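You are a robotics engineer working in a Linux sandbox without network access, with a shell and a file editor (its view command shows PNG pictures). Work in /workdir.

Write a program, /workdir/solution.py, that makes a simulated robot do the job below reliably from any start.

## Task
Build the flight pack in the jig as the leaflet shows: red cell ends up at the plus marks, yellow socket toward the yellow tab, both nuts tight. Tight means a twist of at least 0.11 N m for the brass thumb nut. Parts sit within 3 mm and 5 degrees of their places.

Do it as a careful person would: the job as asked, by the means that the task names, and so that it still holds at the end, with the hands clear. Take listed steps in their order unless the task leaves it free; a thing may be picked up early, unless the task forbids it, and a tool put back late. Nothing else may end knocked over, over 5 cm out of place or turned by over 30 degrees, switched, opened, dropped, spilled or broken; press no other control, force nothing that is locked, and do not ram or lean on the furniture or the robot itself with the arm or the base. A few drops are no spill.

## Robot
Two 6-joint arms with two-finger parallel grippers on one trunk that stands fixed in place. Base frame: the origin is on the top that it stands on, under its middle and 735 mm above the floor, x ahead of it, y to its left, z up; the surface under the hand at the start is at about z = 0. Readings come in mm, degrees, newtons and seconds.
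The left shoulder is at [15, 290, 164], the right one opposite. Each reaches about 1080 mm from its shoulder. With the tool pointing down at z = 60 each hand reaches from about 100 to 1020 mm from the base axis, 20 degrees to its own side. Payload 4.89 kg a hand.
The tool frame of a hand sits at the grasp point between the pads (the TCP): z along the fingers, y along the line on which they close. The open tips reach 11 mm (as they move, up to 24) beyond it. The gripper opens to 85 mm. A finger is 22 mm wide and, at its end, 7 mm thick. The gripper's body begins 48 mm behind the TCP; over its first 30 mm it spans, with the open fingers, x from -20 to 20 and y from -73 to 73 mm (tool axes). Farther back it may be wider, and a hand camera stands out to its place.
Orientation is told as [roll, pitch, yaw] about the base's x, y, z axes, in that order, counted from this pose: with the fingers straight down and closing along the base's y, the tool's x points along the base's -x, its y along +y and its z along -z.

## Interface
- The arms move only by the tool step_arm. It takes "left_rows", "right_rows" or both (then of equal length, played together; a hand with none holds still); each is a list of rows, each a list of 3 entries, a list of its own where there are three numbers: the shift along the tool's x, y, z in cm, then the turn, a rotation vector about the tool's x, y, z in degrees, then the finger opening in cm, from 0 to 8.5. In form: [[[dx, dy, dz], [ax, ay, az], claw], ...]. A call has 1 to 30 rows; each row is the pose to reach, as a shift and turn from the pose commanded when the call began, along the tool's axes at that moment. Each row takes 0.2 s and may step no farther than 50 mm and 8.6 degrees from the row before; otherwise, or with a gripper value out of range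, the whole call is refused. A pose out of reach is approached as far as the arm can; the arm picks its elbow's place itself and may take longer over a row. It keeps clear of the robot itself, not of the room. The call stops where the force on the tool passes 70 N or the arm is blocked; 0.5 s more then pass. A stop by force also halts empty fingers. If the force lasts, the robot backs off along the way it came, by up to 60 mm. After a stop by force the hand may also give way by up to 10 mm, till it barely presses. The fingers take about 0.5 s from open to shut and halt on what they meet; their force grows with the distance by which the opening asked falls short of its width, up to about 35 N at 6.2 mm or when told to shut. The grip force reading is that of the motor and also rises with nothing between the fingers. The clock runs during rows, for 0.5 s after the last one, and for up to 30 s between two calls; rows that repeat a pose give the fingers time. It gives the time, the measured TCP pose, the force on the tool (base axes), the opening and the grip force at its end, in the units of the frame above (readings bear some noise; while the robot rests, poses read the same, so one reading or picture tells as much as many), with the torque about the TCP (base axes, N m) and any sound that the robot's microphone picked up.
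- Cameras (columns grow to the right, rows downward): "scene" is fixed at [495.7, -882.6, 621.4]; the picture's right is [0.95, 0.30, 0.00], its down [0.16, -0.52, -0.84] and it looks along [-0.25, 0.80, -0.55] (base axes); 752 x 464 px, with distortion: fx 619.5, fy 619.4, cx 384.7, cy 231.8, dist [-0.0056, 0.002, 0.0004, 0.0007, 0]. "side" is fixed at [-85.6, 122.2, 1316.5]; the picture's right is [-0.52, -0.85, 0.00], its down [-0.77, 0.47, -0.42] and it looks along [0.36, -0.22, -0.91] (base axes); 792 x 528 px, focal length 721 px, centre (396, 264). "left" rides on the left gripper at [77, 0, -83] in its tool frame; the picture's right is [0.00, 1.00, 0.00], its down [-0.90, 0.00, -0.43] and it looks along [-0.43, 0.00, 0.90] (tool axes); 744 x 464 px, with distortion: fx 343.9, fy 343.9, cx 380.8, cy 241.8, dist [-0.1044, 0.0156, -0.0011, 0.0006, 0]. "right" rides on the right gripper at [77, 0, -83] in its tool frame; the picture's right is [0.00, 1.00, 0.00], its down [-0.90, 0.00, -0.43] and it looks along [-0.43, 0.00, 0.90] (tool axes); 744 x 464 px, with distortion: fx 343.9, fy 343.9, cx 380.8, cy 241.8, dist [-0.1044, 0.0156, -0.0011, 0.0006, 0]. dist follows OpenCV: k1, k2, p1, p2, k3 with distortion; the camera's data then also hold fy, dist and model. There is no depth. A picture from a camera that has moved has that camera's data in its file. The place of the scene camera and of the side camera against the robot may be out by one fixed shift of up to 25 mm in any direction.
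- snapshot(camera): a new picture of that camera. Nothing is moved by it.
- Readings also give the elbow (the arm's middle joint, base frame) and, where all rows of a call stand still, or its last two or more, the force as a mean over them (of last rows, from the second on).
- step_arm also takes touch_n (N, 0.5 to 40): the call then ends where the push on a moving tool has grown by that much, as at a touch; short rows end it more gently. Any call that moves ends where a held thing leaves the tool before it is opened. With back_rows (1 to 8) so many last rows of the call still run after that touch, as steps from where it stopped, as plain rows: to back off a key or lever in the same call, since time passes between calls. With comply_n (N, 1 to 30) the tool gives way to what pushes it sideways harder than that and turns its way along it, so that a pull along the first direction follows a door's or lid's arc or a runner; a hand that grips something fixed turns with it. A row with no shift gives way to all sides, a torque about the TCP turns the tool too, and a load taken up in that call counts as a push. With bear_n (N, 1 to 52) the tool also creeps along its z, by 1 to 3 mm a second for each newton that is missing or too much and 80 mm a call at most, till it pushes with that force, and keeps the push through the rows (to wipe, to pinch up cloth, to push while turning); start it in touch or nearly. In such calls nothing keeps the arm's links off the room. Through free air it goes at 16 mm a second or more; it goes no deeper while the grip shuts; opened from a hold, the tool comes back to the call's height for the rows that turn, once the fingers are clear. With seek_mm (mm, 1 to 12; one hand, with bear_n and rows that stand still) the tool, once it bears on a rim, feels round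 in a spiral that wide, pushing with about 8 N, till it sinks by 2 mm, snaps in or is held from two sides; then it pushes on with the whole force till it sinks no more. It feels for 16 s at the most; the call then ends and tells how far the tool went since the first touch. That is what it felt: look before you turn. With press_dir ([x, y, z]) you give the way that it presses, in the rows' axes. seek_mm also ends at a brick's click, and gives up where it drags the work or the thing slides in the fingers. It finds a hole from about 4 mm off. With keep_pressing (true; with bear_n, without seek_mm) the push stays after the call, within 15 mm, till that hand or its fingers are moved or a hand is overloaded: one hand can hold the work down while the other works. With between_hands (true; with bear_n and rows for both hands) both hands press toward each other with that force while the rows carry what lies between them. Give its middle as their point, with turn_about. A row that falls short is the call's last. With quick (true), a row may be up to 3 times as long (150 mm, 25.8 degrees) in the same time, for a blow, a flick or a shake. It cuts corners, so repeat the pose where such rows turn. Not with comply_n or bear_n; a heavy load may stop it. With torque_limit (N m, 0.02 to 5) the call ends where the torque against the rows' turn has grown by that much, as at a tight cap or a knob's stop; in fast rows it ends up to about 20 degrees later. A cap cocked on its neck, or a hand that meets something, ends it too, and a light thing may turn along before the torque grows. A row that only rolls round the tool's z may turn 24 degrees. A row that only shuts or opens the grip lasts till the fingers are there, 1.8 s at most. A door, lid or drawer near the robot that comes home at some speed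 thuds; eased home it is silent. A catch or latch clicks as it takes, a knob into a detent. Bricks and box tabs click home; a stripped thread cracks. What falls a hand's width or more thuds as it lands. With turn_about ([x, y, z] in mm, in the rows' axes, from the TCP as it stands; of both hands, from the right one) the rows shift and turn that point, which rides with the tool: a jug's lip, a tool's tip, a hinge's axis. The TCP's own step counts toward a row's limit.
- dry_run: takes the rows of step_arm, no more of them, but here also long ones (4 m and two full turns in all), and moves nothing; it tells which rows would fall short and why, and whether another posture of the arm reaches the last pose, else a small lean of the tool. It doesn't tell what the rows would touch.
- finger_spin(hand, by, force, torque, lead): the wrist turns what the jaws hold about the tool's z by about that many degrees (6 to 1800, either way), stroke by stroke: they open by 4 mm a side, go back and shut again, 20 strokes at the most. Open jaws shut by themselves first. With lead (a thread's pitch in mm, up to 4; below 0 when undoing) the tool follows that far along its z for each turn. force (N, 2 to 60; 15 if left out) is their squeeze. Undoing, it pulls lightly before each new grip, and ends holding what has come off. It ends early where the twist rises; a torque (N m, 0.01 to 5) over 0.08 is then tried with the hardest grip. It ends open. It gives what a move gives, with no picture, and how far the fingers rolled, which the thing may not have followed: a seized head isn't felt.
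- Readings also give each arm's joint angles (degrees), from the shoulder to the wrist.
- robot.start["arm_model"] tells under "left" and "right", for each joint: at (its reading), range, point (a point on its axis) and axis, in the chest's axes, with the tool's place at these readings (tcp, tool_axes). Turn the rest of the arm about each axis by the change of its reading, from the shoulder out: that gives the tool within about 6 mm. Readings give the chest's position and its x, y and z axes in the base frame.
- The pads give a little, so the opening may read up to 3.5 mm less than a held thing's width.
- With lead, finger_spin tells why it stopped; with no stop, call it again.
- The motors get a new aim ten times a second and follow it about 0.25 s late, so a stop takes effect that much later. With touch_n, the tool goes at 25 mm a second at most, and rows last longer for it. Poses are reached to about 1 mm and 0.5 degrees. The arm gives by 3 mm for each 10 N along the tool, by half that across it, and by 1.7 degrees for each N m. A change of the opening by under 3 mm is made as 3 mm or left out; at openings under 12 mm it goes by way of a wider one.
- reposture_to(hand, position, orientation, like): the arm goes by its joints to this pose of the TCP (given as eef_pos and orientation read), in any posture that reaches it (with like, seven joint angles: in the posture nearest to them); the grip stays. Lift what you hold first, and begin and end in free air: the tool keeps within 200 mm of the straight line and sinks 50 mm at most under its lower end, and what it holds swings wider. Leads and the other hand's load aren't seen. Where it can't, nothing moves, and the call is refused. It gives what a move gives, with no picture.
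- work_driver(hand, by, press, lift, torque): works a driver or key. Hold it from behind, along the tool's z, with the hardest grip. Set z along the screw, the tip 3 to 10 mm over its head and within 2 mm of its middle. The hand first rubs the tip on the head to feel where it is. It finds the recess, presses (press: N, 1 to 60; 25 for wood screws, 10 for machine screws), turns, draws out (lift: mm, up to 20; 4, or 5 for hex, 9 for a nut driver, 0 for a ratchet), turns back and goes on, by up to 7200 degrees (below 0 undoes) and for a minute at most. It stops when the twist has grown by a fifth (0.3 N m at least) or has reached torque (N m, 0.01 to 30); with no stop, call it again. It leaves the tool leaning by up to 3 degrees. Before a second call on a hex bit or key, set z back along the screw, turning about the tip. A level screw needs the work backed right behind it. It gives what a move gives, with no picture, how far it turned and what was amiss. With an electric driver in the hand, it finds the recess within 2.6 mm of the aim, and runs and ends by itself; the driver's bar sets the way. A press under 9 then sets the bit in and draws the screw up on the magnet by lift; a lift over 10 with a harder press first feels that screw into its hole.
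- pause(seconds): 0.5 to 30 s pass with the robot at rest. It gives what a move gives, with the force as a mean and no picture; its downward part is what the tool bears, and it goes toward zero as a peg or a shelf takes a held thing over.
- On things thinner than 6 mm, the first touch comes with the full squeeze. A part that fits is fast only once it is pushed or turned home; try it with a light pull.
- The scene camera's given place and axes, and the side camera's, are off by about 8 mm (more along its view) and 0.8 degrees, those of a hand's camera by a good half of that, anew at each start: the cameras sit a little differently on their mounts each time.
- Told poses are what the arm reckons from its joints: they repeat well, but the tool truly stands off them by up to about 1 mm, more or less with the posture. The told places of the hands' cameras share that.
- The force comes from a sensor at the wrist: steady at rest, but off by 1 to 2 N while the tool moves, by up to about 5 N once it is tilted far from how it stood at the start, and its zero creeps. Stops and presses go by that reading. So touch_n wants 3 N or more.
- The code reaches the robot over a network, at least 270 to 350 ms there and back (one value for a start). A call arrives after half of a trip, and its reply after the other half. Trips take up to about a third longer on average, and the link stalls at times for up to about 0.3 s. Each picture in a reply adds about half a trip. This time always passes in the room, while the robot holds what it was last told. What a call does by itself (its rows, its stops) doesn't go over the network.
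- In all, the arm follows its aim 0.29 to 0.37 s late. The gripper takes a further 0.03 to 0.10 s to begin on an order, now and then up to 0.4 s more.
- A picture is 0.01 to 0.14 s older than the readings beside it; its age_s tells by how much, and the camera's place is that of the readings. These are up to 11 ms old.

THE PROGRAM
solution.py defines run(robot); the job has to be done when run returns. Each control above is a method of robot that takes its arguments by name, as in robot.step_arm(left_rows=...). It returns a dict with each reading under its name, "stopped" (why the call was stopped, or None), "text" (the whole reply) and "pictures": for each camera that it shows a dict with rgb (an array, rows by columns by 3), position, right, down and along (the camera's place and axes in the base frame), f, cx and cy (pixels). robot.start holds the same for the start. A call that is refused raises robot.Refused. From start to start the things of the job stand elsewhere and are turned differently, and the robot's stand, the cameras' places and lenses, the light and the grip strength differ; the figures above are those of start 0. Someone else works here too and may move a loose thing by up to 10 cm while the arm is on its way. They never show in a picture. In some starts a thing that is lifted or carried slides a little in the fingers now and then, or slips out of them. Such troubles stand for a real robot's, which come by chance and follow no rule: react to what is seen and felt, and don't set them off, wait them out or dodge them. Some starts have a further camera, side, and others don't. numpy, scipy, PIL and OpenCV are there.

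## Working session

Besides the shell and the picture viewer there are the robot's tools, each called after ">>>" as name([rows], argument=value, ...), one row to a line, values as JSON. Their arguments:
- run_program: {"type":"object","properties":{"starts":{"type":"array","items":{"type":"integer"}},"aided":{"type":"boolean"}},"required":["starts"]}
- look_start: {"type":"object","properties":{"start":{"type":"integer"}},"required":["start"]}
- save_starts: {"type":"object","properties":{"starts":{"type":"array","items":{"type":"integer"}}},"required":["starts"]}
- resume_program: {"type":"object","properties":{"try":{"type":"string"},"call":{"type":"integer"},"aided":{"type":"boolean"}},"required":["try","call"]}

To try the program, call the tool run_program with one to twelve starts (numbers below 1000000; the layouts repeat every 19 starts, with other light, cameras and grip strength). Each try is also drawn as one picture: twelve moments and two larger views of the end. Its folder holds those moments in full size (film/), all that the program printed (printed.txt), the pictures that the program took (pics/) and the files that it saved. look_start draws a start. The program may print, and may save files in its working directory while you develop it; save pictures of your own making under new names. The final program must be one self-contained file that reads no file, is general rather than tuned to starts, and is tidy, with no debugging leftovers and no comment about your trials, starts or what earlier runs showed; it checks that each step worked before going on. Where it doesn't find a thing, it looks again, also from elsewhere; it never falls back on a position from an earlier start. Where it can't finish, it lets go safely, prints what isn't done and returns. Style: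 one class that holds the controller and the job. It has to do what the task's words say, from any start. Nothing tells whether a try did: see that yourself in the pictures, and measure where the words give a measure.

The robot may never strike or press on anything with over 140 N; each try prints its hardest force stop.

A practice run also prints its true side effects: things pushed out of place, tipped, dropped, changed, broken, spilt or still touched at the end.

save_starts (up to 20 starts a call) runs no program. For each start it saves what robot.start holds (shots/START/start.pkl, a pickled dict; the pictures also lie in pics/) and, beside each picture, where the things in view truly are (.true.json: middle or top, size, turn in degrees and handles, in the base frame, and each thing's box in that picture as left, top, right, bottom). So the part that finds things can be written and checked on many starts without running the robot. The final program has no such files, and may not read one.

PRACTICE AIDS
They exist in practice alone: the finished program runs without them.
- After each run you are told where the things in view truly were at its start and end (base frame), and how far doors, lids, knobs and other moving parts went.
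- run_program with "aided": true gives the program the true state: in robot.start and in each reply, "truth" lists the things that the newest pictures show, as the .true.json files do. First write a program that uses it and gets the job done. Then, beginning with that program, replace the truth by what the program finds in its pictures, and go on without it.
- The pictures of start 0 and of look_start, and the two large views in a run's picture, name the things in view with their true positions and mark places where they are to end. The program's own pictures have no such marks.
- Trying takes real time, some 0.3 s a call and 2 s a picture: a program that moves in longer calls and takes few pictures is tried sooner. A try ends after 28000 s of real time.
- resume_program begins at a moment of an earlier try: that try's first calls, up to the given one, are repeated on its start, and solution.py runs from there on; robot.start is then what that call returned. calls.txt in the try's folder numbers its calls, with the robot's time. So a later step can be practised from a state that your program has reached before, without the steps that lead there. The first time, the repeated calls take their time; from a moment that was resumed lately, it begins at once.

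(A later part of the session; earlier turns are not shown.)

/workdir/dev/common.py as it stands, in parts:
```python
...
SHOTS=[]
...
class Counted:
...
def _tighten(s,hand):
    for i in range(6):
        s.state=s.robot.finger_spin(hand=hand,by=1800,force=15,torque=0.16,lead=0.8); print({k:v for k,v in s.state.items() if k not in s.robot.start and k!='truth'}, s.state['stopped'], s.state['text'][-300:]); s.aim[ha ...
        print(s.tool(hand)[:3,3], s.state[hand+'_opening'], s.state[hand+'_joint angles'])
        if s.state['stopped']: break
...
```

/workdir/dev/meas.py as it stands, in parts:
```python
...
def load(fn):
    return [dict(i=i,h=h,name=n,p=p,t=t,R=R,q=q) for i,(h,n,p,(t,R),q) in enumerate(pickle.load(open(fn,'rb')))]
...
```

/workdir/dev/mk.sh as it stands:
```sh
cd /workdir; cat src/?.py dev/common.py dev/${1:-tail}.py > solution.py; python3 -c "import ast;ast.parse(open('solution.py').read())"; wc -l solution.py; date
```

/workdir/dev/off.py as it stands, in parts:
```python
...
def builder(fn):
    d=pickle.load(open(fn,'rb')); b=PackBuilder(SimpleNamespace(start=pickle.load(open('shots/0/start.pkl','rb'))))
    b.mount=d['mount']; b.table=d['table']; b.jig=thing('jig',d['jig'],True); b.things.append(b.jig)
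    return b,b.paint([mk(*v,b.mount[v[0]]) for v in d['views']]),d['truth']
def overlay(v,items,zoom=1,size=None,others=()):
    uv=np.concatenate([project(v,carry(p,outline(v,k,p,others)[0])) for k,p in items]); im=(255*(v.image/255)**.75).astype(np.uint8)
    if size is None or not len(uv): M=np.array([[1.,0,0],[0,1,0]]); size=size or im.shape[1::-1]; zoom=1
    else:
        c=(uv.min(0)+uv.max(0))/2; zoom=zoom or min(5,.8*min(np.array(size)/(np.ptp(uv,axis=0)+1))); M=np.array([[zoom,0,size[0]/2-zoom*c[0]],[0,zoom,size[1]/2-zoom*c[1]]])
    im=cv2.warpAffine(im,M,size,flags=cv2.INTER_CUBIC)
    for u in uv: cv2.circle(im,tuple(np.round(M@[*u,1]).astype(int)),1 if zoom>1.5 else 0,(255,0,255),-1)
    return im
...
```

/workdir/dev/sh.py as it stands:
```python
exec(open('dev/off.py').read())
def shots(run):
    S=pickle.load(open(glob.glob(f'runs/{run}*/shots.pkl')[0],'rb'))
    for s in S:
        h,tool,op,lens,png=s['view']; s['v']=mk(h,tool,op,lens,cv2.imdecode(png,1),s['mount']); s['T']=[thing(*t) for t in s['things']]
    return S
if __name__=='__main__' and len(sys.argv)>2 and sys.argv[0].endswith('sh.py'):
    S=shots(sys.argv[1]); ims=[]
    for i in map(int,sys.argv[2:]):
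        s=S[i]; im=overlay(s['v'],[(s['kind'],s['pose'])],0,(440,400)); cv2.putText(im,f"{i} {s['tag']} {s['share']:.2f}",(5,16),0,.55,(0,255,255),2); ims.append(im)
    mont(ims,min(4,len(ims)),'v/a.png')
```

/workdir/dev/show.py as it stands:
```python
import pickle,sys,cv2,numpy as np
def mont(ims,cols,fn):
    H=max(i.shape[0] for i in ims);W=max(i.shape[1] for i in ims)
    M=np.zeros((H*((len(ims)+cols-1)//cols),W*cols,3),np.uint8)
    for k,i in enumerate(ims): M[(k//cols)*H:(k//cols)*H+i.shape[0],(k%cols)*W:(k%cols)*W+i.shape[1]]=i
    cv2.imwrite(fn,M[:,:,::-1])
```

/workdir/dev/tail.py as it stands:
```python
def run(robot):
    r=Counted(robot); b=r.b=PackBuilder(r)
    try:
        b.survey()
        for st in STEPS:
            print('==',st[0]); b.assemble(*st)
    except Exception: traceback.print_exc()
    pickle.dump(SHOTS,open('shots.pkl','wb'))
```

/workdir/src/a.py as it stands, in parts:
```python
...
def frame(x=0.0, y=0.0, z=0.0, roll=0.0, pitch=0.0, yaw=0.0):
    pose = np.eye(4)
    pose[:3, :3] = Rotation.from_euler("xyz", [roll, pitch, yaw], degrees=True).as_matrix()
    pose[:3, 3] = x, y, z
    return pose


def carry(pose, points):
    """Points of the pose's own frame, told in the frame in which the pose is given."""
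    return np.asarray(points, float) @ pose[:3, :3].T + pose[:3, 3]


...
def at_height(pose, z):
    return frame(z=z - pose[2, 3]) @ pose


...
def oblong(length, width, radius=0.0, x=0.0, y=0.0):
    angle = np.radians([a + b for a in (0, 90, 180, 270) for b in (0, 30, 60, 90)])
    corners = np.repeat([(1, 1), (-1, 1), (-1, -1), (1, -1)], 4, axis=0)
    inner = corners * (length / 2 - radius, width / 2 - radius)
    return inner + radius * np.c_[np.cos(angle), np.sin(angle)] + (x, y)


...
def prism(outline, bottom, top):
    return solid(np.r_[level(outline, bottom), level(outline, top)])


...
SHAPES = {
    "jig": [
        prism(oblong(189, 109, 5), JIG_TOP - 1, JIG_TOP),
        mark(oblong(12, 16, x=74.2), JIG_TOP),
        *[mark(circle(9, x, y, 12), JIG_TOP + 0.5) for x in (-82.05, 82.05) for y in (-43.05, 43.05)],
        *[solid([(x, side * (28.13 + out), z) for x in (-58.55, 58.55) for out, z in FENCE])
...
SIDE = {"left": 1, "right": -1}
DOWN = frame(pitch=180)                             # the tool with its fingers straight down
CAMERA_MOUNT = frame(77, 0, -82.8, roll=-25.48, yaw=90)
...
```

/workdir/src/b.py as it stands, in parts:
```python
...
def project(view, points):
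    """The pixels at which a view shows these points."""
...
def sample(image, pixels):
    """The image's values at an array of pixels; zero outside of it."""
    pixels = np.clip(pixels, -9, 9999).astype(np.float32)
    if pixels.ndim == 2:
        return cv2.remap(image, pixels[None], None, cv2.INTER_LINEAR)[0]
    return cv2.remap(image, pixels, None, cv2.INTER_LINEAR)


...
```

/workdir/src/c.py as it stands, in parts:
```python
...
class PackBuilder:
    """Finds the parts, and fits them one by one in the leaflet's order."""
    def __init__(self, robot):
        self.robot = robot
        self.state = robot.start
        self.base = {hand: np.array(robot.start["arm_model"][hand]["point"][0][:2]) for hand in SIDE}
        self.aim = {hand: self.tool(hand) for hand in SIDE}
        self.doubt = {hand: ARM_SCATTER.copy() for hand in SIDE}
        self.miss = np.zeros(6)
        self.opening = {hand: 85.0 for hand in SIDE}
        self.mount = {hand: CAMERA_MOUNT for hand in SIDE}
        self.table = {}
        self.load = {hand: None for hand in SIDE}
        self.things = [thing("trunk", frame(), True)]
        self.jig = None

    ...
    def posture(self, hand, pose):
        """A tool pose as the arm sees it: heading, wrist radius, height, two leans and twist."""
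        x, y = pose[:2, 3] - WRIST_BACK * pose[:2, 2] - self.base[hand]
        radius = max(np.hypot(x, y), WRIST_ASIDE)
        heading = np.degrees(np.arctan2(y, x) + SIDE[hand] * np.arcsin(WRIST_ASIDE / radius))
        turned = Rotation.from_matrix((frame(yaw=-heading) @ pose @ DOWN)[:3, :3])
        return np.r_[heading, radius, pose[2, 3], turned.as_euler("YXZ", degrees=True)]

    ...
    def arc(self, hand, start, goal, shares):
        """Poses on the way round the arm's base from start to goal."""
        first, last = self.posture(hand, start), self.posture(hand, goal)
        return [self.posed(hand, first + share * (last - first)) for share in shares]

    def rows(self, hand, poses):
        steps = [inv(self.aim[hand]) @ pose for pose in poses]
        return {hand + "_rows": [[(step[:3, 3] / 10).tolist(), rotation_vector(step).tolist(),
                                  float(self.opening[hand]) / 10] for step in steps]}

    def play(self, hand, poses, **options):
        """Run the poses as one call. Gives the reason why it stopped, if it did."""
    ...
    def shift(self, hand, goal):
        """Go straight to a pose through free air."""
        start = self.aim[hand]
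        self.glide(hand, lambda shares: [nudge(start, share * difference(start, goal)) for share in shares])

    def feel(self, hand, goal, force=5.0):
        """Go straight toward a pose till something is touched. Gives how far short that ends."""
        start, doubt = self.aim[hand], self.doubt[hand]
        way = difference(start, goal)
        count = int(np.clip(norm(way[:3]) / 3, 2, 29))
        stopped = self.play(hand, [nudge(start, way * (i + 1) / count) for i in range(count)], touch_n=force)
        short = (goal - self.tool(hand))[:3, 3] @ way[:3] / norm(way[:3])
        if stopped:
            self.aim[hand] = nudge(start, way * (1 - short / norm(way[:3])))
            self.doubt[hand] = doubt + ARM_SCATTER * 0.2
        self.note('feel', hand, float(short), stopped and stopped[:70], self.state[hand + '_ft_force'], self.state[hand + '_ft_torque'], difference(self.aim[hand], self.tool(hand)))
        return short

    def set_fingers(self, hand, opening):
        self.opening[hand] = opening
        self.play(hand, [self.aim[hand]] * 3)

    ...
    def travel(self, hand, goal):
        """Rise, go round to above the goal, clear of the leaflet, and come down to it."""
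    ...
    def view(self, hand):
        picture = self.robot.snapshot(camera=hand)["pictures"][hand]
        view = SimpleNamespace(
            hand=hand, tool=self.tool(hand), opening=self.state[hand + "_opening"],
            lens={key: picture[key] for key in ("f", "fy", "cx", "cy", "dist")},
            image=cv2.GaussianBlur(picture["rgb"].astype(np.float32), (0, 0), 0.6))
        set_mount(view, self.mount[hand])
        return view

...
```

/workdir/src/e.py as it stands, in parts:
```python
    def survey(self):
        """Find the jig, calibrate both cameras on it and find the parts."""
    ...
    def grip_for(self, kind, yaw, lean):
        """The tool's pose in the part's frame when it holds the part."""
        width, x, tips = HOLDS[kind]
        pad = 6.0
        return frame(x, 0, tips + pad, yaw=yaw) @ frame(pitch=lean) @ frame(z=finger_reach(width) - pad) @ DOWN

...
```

View /workdir/v/a.png

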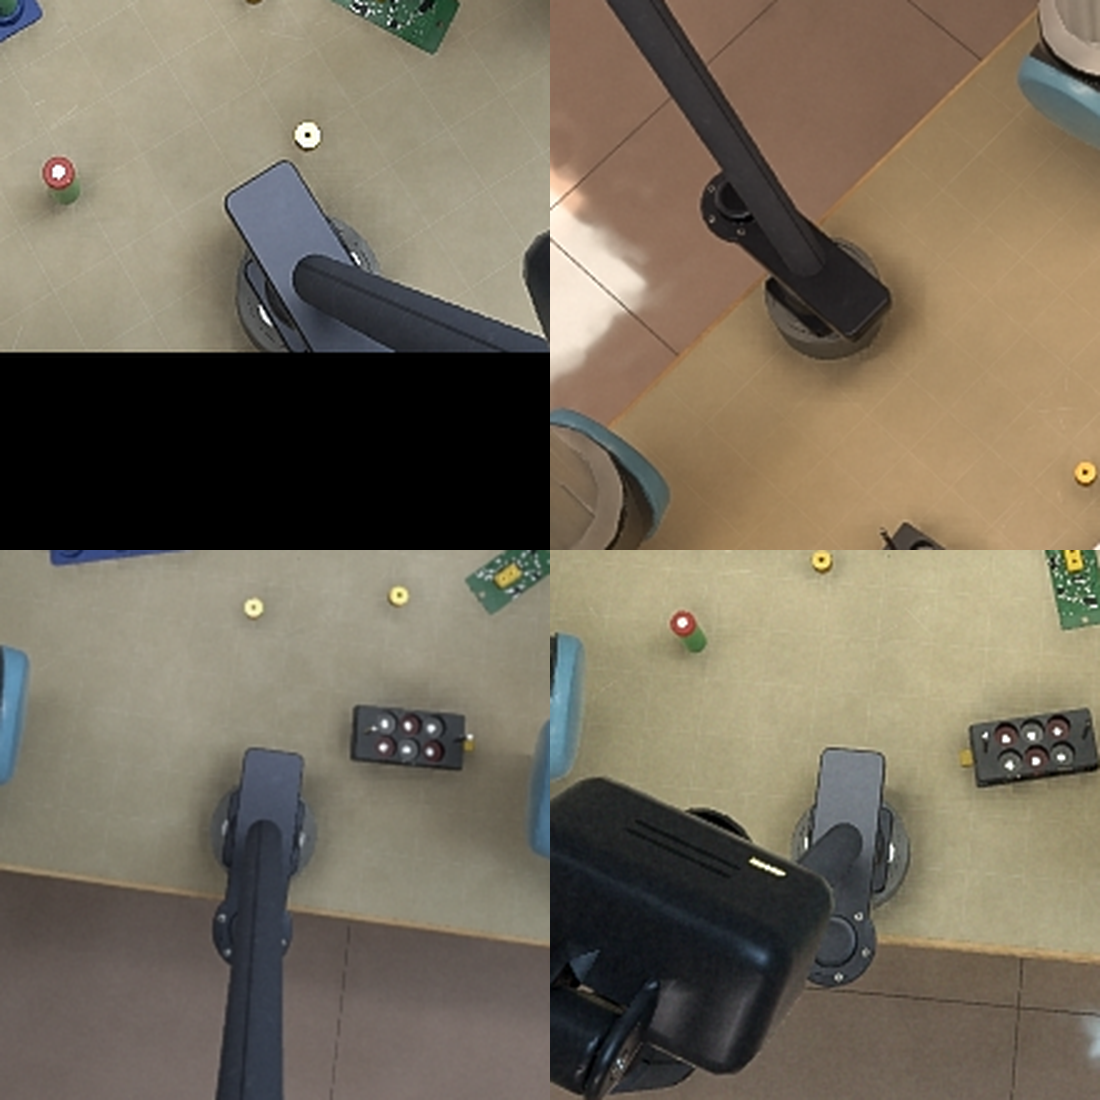

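```bash
cd /workdir && cat > dev/t5.py <<'E'
exec(open('dev/off.py').read())
ims=[]
SHAPES['br']=[prism(oblong(150,56,5,x=0),100,105)]
for fn in sorted(glob.glob('runs/009_start*/survey.pkl')):
    b,V,T=builder(fn)
    for v in V:
        uv=project(v,[(75,0,100),(30,0,100)]); d=carry(inv(v.camera),[75,0,100])[2]
        if d>50 and (sample(v.free,uv)==1).all() and (uv[:,0]>60).all() and (uv[:,0]<680).all():
            print(fn,v.hand,v.camera[:3,3],uv[0],d); ims.append(overlay(v,[('br',frame())],2.2,(440,400)))
mont(ims[:12],4,'v/a.png')
E
python3 dev/t5.py
```

```text
Traceback (most recent call last):
  File "/workdir/dev/t5.py", line 10, in <module>
    mont(ims[:12],4,'v/a.png')
    ~~~~^^^^^^^^^^^^^^^^^^^^^^
  File "/workdir/dev/show.py", line 3, in mont
    H=max(i.shape[0] for i in ims);W=max(i.shape[1] for i in ims)
ValueError: max() iterable argument is empty
```

View /workdir/v/a.png

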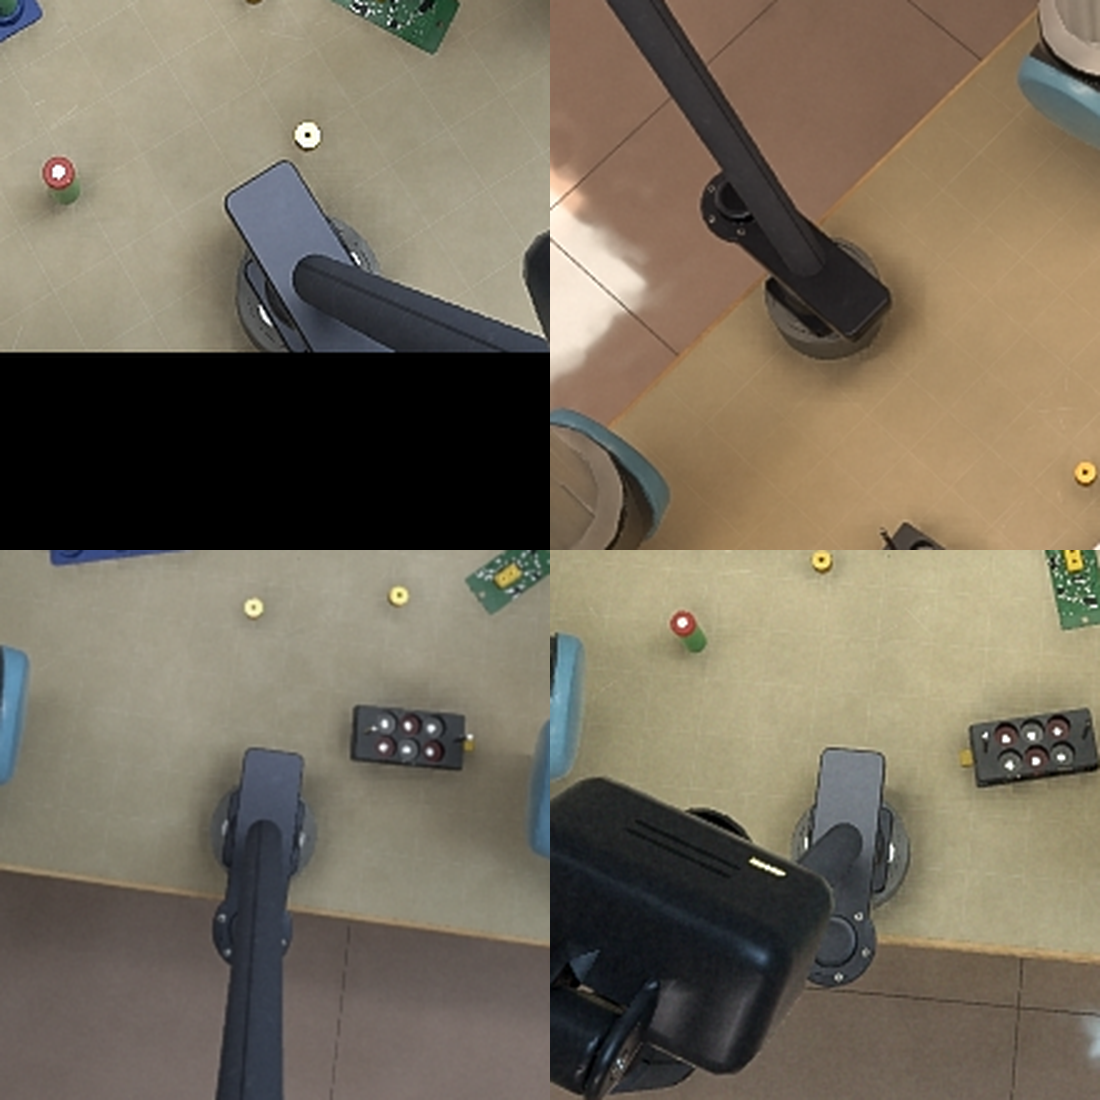

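```bash
cd /workdir && tail -8 runs/012_start0/calls.txt | cut -c1-200; ls runs/012_start0; cat > dev/x2.py <<'E'
def run(robot):
    robot.start.setdefault('arm_model',{h:{'point':[[15,290*s,0]]} for h,s in SIDE.items()})
    r=Counted(robot); b=r.b=PackBuilder(r); h='right'
    b.mount[h]=CAMERA_MOUNT@frame(-5.47,1.7,-8.62,0.23,0,-0.14)
    try:
        b.set_fingers(h,9); print(b.state[h+'_ft_torque'],b.state[h+'_opening'],b.state[h+'_joint angles'][-1])
        for i in range(14):
            b.play(h,[b.aim[h]@frame(yaw=3)]*3); print(i,b.state[h+'_ft_torque'],b.state[h+'_ft_force'],b.state[h+'_joint angles'][-1],{k:v for k,v in b.state.items() if 'sound' in k or 'heard' in k})
        b.set_fingers(h,30); b.shift(h,frame(z=120)@b.aim[h])
        for p in (frame(190,-60,230,0,35,0),frame(130,-120,200,0,20,-60),frame(120,-60,260,0,0,0)):
            b.travel(h,p@DOWN@frame(yaw=0)); b.show('post',b.view(h),'trunk',frame(),0,0)
        b.travel(h,frame(91,-58,200)@DOWN)
        for yaw in range(0,360,30):
            g=frame(91,-58,0)@b.grip_for('nut',yaw,0)
            t=robot.dry_run(**b.rows(h,b.arc(h,b.aim[h],at_height(g,200),np.linspace(0,1,5))+[g]))['text']
            print(yaw,round(b.posture(h,g)[5]),t[:260].replace('\n',' '))
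    except Exception: traceback.print_exc()
    pickle.dump(SHOTS,open('shots.pkl','wb'))
E
sh dev/mk.sh x2
```

```text
224 539.4 s step_arm
225 539.8 s snapshot
226 602.6 s finger_spin
227 664.2 s finger_spin
228 697.0 s finger_spin
229 698.6 s step_arm
230 700.3 s step_arm
231 700.7 s snapshot
calls.txt
film
film.png
pics
printed.txt
shots.pkl
solution.py
1009 solution.py
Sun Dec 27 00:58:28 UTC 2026
```

>>> resume_program(try="012_start0", call=228, aided=true)

```text
start 0: the program ran to its end; ended at 745 s after 36 calls; force stops 0; side effects: none; picture: runs/013_start0/film.png
truly, at the start (base frame, mm): black cell carrier middle [288.0, -265.0, 49.0], turned 127.0 degrees; green contact board middle [149.0, -167.0, 8.0], turned 29.0 degrees; orange pack cover middle [431.0, -348.0, 38.0], turned -137.0 degrees; green lithium cell middle [151.0, 109.0, 35.0], turned 49.0 degrees; green lithium cell middle [290.0, 135.0, 40.0], turned -40.0 degrees; green lithium cell middle [344.0, 160.0, 40.0], turned 89.0 degrees; green lithium cell middle [290.0, 83.0, 40.0], turned 60.0 degrees; green lithium cell middle [419.0, 198.0, 35.0], turned -68.0 degrees; green lithium cell middle [350.0, 83.0, 40.0], turned 160.0 degrees; brass thumb nut middle [91.0, -58.0, 9.0], turned -19.0 degrees; brass thumb nut middle [204.0, -83.0, 9.0], turned 125.0 degrees; leaflet middle [623.0, -3.0, 133.0], turned -82.0 degrees; blue cell stand middle [320.0, 135.0, 12.0], turned -90.0 degrees
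truly, at the end (base frame, mm): black cell carrier middle [330.0, -106.0, 61.0], turned -91.0 degrees; green contact board middle [330.0, -100.0, 95.0], turned -90.0 degrees; orange pack cover middle [330.0, -100.0, 61.0], turned -91.0 degrees; green lithium cell middle [342.0, -100.0, 52.0], turned 43.0 degrees; green lithium cell middle [342.0, -77.0, 52.0], turned -61.0 degrees; green lithium cell middle [318.0, -77.0, 52.0], turned 39.0 degrees; green lithium cell middle [319.0, -100.0, 52.0], turned 50.0 degrees; green lithium cell middle [319.0, -123.0, 52.0], turned -154.0 degrees; green lithium cell middle [342.0, -123.0, 52.0], turned 110.0 degrees; brass thumb nut middle [91.0, -58.0, 9.0], turned -19.0 degrees; brass thumb nut middle [330.0, -57.0, 108.0], turned 73.0 degrees; blue cell stand middle [320.0, 135.0, 12.0], turned -90.0 degrees
[-0.03, -0.01, -0.01] 16.8 20.6
0 [-0.02, -0.01, 0.12] [0.3, -0.4, 0.1] 23.5 {}
1 [-0.02, -0.03, 0.16] [0.3, 0.0, -0.2] 26.2 {}
2 [-0.04, -0.01, 0.23] [0.0, 0.0, -0.3] 29.0 {}
3 [-0.05, -0.01, 0.23] [0.0, 0.1, 0.0] 32.2 {}
4 [-0.04, -0.05, 0.19] [-0.4, 0.2, 0.3] 35.0 {}
5 [-0.08, -0.01, 0.17] [-0.5, 0.4, -0.2] 38.2 {}
6 [0.02, 0.02, 0.15] [0.0, -0.3, 0.1] 41.3 {}
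7 [-0.03, -0.01, 0.16] [-0.3, 0.0, 0.0] 44.1 {}
8 [0.0, -0.02, 0.15] [-0.3, -0.1, 0.0] 46.9 {}
9 [0.04, -0.02, 0.13] [-0.3, -0.1, 0.2] 50.4 {}
10 [0.03, -0.05, 0.1] [-0.5, -0.2, -0.1] 53.3 {}
11 [-0.02, 0.0, 0.09] [0.0, 0.1, -0.2] 56.2 {}
12 [0.02, -0.03, 0.08] [-0.4, -0.2, 0.0] 59.2 {}
13 [-0.01, 0.0, 0.07] [-0.1, 0.0, -0.3] 62.1 {}
19 post trunk #0 0.0 0
21 post trunk #1 0.0 0
23 post trunk #2 0.0 0
0 -65 every row is in reach
30 -35 every row is in reach
60 -5 every row is in reach
90 25 every row is in reach
120 55 every row is in reach
150 85 every row is in reach
180 115 every row is in reach
210 145 right hand would fall short: row 5, 6 (row 5: joint 6 at its end (1 is at the shoulder); short by 2.0 mm and 37.0 degrees; another posture of the arm reaches the last pose)
240 175 right hand would fall short: row 5, 6 (row 5: joint 6 at its end (1 is at the shoulder); short by 1.0 mm and 8.0 degrees; another posture of the arm reaches the last pose)
270 -155 every row is in reach
300 -125 every row is in reach
330 -95 right hand would fall short: row 6 (row 6: the arm would meet the robot's body; short by 4.0 mm and 0.0 degrees; no clear posture reaches the last pose from here; it does with the tool turned by [-13.0, 8.0, 0.0] degrees about the base axes)
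```

```bash
cd /workdir && cat > dev/t5.py <<'E'
exec(open('dev/sh.py').read())
S=shots('013')
SHAPES['br']=[prism(oblong(150,56,5,x=0),95,105)]
ims=[overlay(s['v'],[('br',frame())]) for s in S]
mont(ims,2,'v/a.png')
E
python3 dev/t5.py; cat > dev/x2.py <<'E'
def run(robot):
    robot.start.setdefault('arm_model',{h:{'point':[[15,290*s,0]]} for h,s in SIDE.items()})
    r=Counted(robot); b=r.b=PackBuilder(r); h='right'
    def nut():
        s=robot.snapshot(camera=h); return [(t['centre'],t['yaw']) for t in s['truth'] if 'nut' in t['name'] and t['centre'][2]>50]
    try:
        print(nut())
        b.set_fingers(h,9); print(b.state['text'][:200],'...',b.state['text'][-200:],b.state.keys())
        for i in range(14):
            b.play(h,[b.aim[h]@frame(yaw=3 if i<6 else 8)]*3); t=b.state['text']
            print(i,b.state[h+'_ft_torque'][2],b.state[h+'_opening'],b.state[h+'_finger_force'],b.state[h+'_joint angles'][-1],nut(),[l for l in t.split('\n') if not l.startswith(('left','right','chest','time'))])
        b.set_fingers(h,30); b.shift(h,frame(z=120)@b.aim[h])
    except Exception: traceback.print_exc()
E
sh dev/mk.sh x2
```

```text
1004 solution.py
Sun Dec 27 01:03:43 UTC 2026
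```

View /workdir/v/a.png

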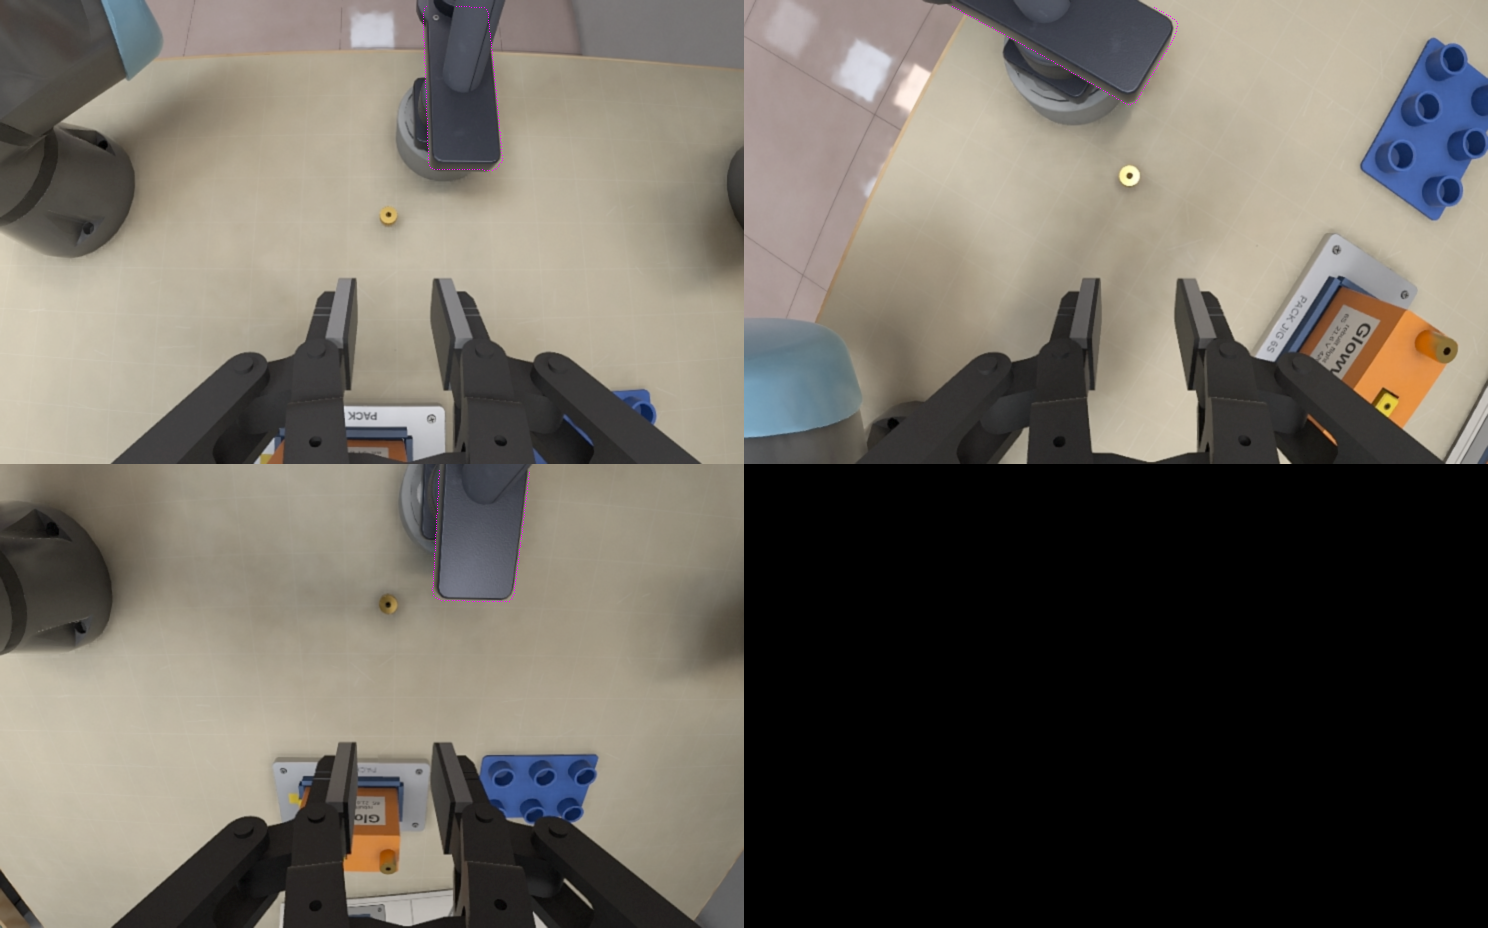

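>>> resume_program(try="012_start0", call=228, aided=true)

```text
start 0: the program ran to its end; ended at 735 s after 32 calls; force stops 0; side effects: none; picture: runs/014_start0/film.png
truly, at the start (base frame, mm): black cell carrier middle [288.0, -265.0, 49.0], turned 127.0 degrees; green contact board middle [149.0, -167.0, 8.0], turned 29.0 degrees; orange pack cover middle [431.0, -348.0, 38.0], turned -137.0 degrees; green lithium cell middle [151.0, 109.0, 35.0], turned 49.0 degrees; green lithium cell middle [290.0, 135.0, 40.0], turned -40.0 degrees; green lithium cell middle [344.0, 160.0, 40.0], turned 89.0 degrees; green lithium cell middle [290.0, 83.0, 40.0], turned 60.0 degrees; green lithium cell middle [419.0, 198.0, 35.0], turned -68.0 degrees; green lithium cell middle [350.0, 83.0, 40.0], turned 160.0 degrees; brass thumb nut middle [91.0, -58.0, 9.0], turned -19.0 degrees; brass thumb nut middle [204.0, -83.0, 9.0], turned 125.0 degrees; leaflet middle [623.0, -3.0, 133.0], turned -82.0 degrees; blue cell stand middle [320.0, 135.0, 12.0], turned -90.0 degrees
truly, at the end (base frame, mm): black cell carrier middle [330.0, -106.0, 61.0], turned -91.0 degrees; green contact board middle [330.0, -100.0, 95.0], turned -90.0 degrees; orange pack cover middle [330.0, -100.0, 61.0], turned -91.0 degrees; brass thumb nut middle [91.0, -58.0, 9.0], turned -19.0 degrees; brass thumb nut middle [330.0, -57.0, 108.0], turned 73.0 degrees; blue cell stand middle [320.0, 135.0, 12.0], turned -90.0 degrees; leaflet middle [623.0, -3.0, 133.0], turned -82.0 degrees
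[([330.0, -57.0, 108.0], 82.0)]
time: 699.4
left_eef_pos: [390.2, 404.5, 559.9]
left_orientation: [-0.2, 0.0, 20.0]
left_ft_force: [0.3, -0.1, 0.6]
left_mean force: [0.42, -0.14, 0.57]
left_ft_torque: [0.02, 0.04, 0.0]
left_opening: ... ]
right_elbow: [64.1, -407.8, 589.0]
right joints allow a turn about the tool's z of: [150.0, -190.0]
chest position: [0.1, -0.0, 164.0]
chest axes: [[1.0, 0.0, 0.0], [0.0, 1.0, 0.0], [0.0, 0.0, 1.0]] dict_keys(['stopped', 'text', 'time', 'left_eef_pos', 'left_orientation', 'left_ft_force', 'left_mean force', 'left_ft_torque', 'left_opening', 'left_finger_force', 'left_joint angles', 'left_elbow', 'right_eef_pos', 'right_orientation', 'right_ft_force', 'right_mean force', 'right_ft_torque', 'right_opening', 'right_finger_force', 'right_joint angles', 'right_elbow', "right joints allow a turn about the tool's z of", 'chest position', 'chest axes', 'truth', 'pictures'])
0 0.13 16.8 21.6 23.4 [([330.0, -57.0, 108.0], 81.0)] []
1 0.21 16.8 21.8 26.2 [([330.0, -57.0, 108.0], 80.0)] []
2 0.18 16.8 21.9 29.1 [([330.0, -57.0, 108.0], 77.0)] []
3 0.22 17.2 22.4 31.9 [([330.0, -57.0, 108.0], 75.0)] []
4 0.19 17.2 23.3 35.1 [([330.0, -57.0, 108.0], 75.0)] []
5 0.22 17.6 23.7 38.2 [([330.0, -57.0, 108.0], 74.0)] []
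6 0.13 18.0 24.7 46.2 [([330.0, -57.0, 108.0], 74.0)] []
7 0.07 18.0 25.1 54.4 [([330.0, -57.0, 108.0], 74.0)] []
8 0.05 17.6 24.6 62.5 [([330.0, -57.0, 108.0], 74.0)] []
9 -0.04 17.2 22.5 70.6 [([330.0, -57.0, 108.0], 74.0)] []
10 0.19 16.8 21.4 78.4 [([330.0, -57.0, 108.0], 74.0)] []
11 0.17 17.6 24.2 86.4 [([330.0, -57.0, 108.0], 73.0)] []
12 0.14 18.0 25.4 94.4 [([330.0, -57.0, 108.0], 73.0)] []
13 0.07 18.0 25.3 102.5 [([330.0, -57.0, 108.0], 73.0)] []
```

```bash
cd /workdir && python3 - <<'E'
import pickle,numpy as np
s=pickle.load(open('shots/0/start.pkl','rb'))
for h in ('left','right'):
    m=s['arm_model'][h]; print(h,{k:m[k] for k in m})
E
grep -E "^==|lithium" v/layouts.txt | awk '/^==/{printf "\n%s: ",$2} /lithium/{printf "%s ",$NF}'
```

```text
left {'at': [19.17, 10.52, 0.0, 87.07, 97.62, 90.0, 19.07], 'range': [[-170.0, 170.0], [-95.0, 112.0], [0.0, 0.0], [2.0, 164.0], [-66.0, 273.0], [-170.0, 170.0], [-175.0, 175.0]], 'point': [[60.0, 420.0, 0.0], [14.7, 289.7, 0.0], [14.7, 289.7, 0.0], [131.0, 387.9, 417.9], [498.0, 260.3, 366.1], [456.3, 140.3, 366.1], [550.8, 107.5, 266.1]], 'axis': [[0.0, 0.0, -1.0], [0.3284, 0.9445, 0.0], [0.0, 0.0, 0.0], [0.3284, 0.9445, 0.0], [-0.3284, -0.9445, 0.0], [0.9445, -0.3284, 0.0004], [-0.0004, 0.0001, 1.0]], 'slides': [False, False, False, False, False, False, False], 'tcp': [550.9, 107.5, 124.1], 'tool_axes': [[-1.0, 0.0018, -0.0004], [0.0018, 1.0, -0.0001], [0.0004, -0.0001, -1.0]]}
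right {'at': [-23.25, 2.63, 0.0, 92.15, 94.75, 90.0, -23.19], 'range': [[-170.0, 170.0], [-95.0, 112.0], [0.0, 0.0], [2.0, 164.0], [-66.0, 273.0], [-170.0, 170.0], [-175.0, 175.0]], 'point': [[60.0, -420.0, 0.0], [114.5, -293.2, 0.0], [114.5, -293.2, 0.0], [80.7, -421.3, 424.6], [439.6, -575.5, 391.9], [489.7, -458.8, 391.9], [581.6, -498.3, 291.8]], 'axis': [[0.0, 0.0, 1.0], [0.3948, 0.9188, 0.0], [0.0, 0.0, 0.0], [0.3948, 0.9188, 0.0], [-0.3948, -0.9188, 0.0], [-0.9188, 0.3948, 0.0005], [-0.0005, 0.0002, -1.0]], 'slides': [False, False, False, False, False, False, False], 'tcp': [581.5, -498.2, 149.8], 'tool_axes': [[-1.0, 0.0011, 0.0005], [0.0011, 1.0, 0.0002], [-0.0005, 0.0002, -1.0]]}

0: 0 180 0 180 0 180 
1: 0 180 0 180 90 180 
2: 0 180 0 180 0 180 
3: 0 180 0 180 0 180 
4: 0 180 0 180 0 180 
5: 0 180 0 180 0 180 
6: 0 180 0 180 0 180 
7: 0 180 0 180 0 180 
8: 0 180 0 180 0 180 
9: 0 180 0 180 0 180 
10: 0 180 0 180 0 180 
11: 90 180 0 180 90 180 
12: 90 180 90 180 0 180 
13: 0 180 0 180 0 180 
14: 0 180 0 180 0 180 
15: 0 180 0 180 0 180 
16: 0 180 0 180 0 180 
17: 90 180 0 180 0 180 
18: 0 180 0 180 0 180 
```

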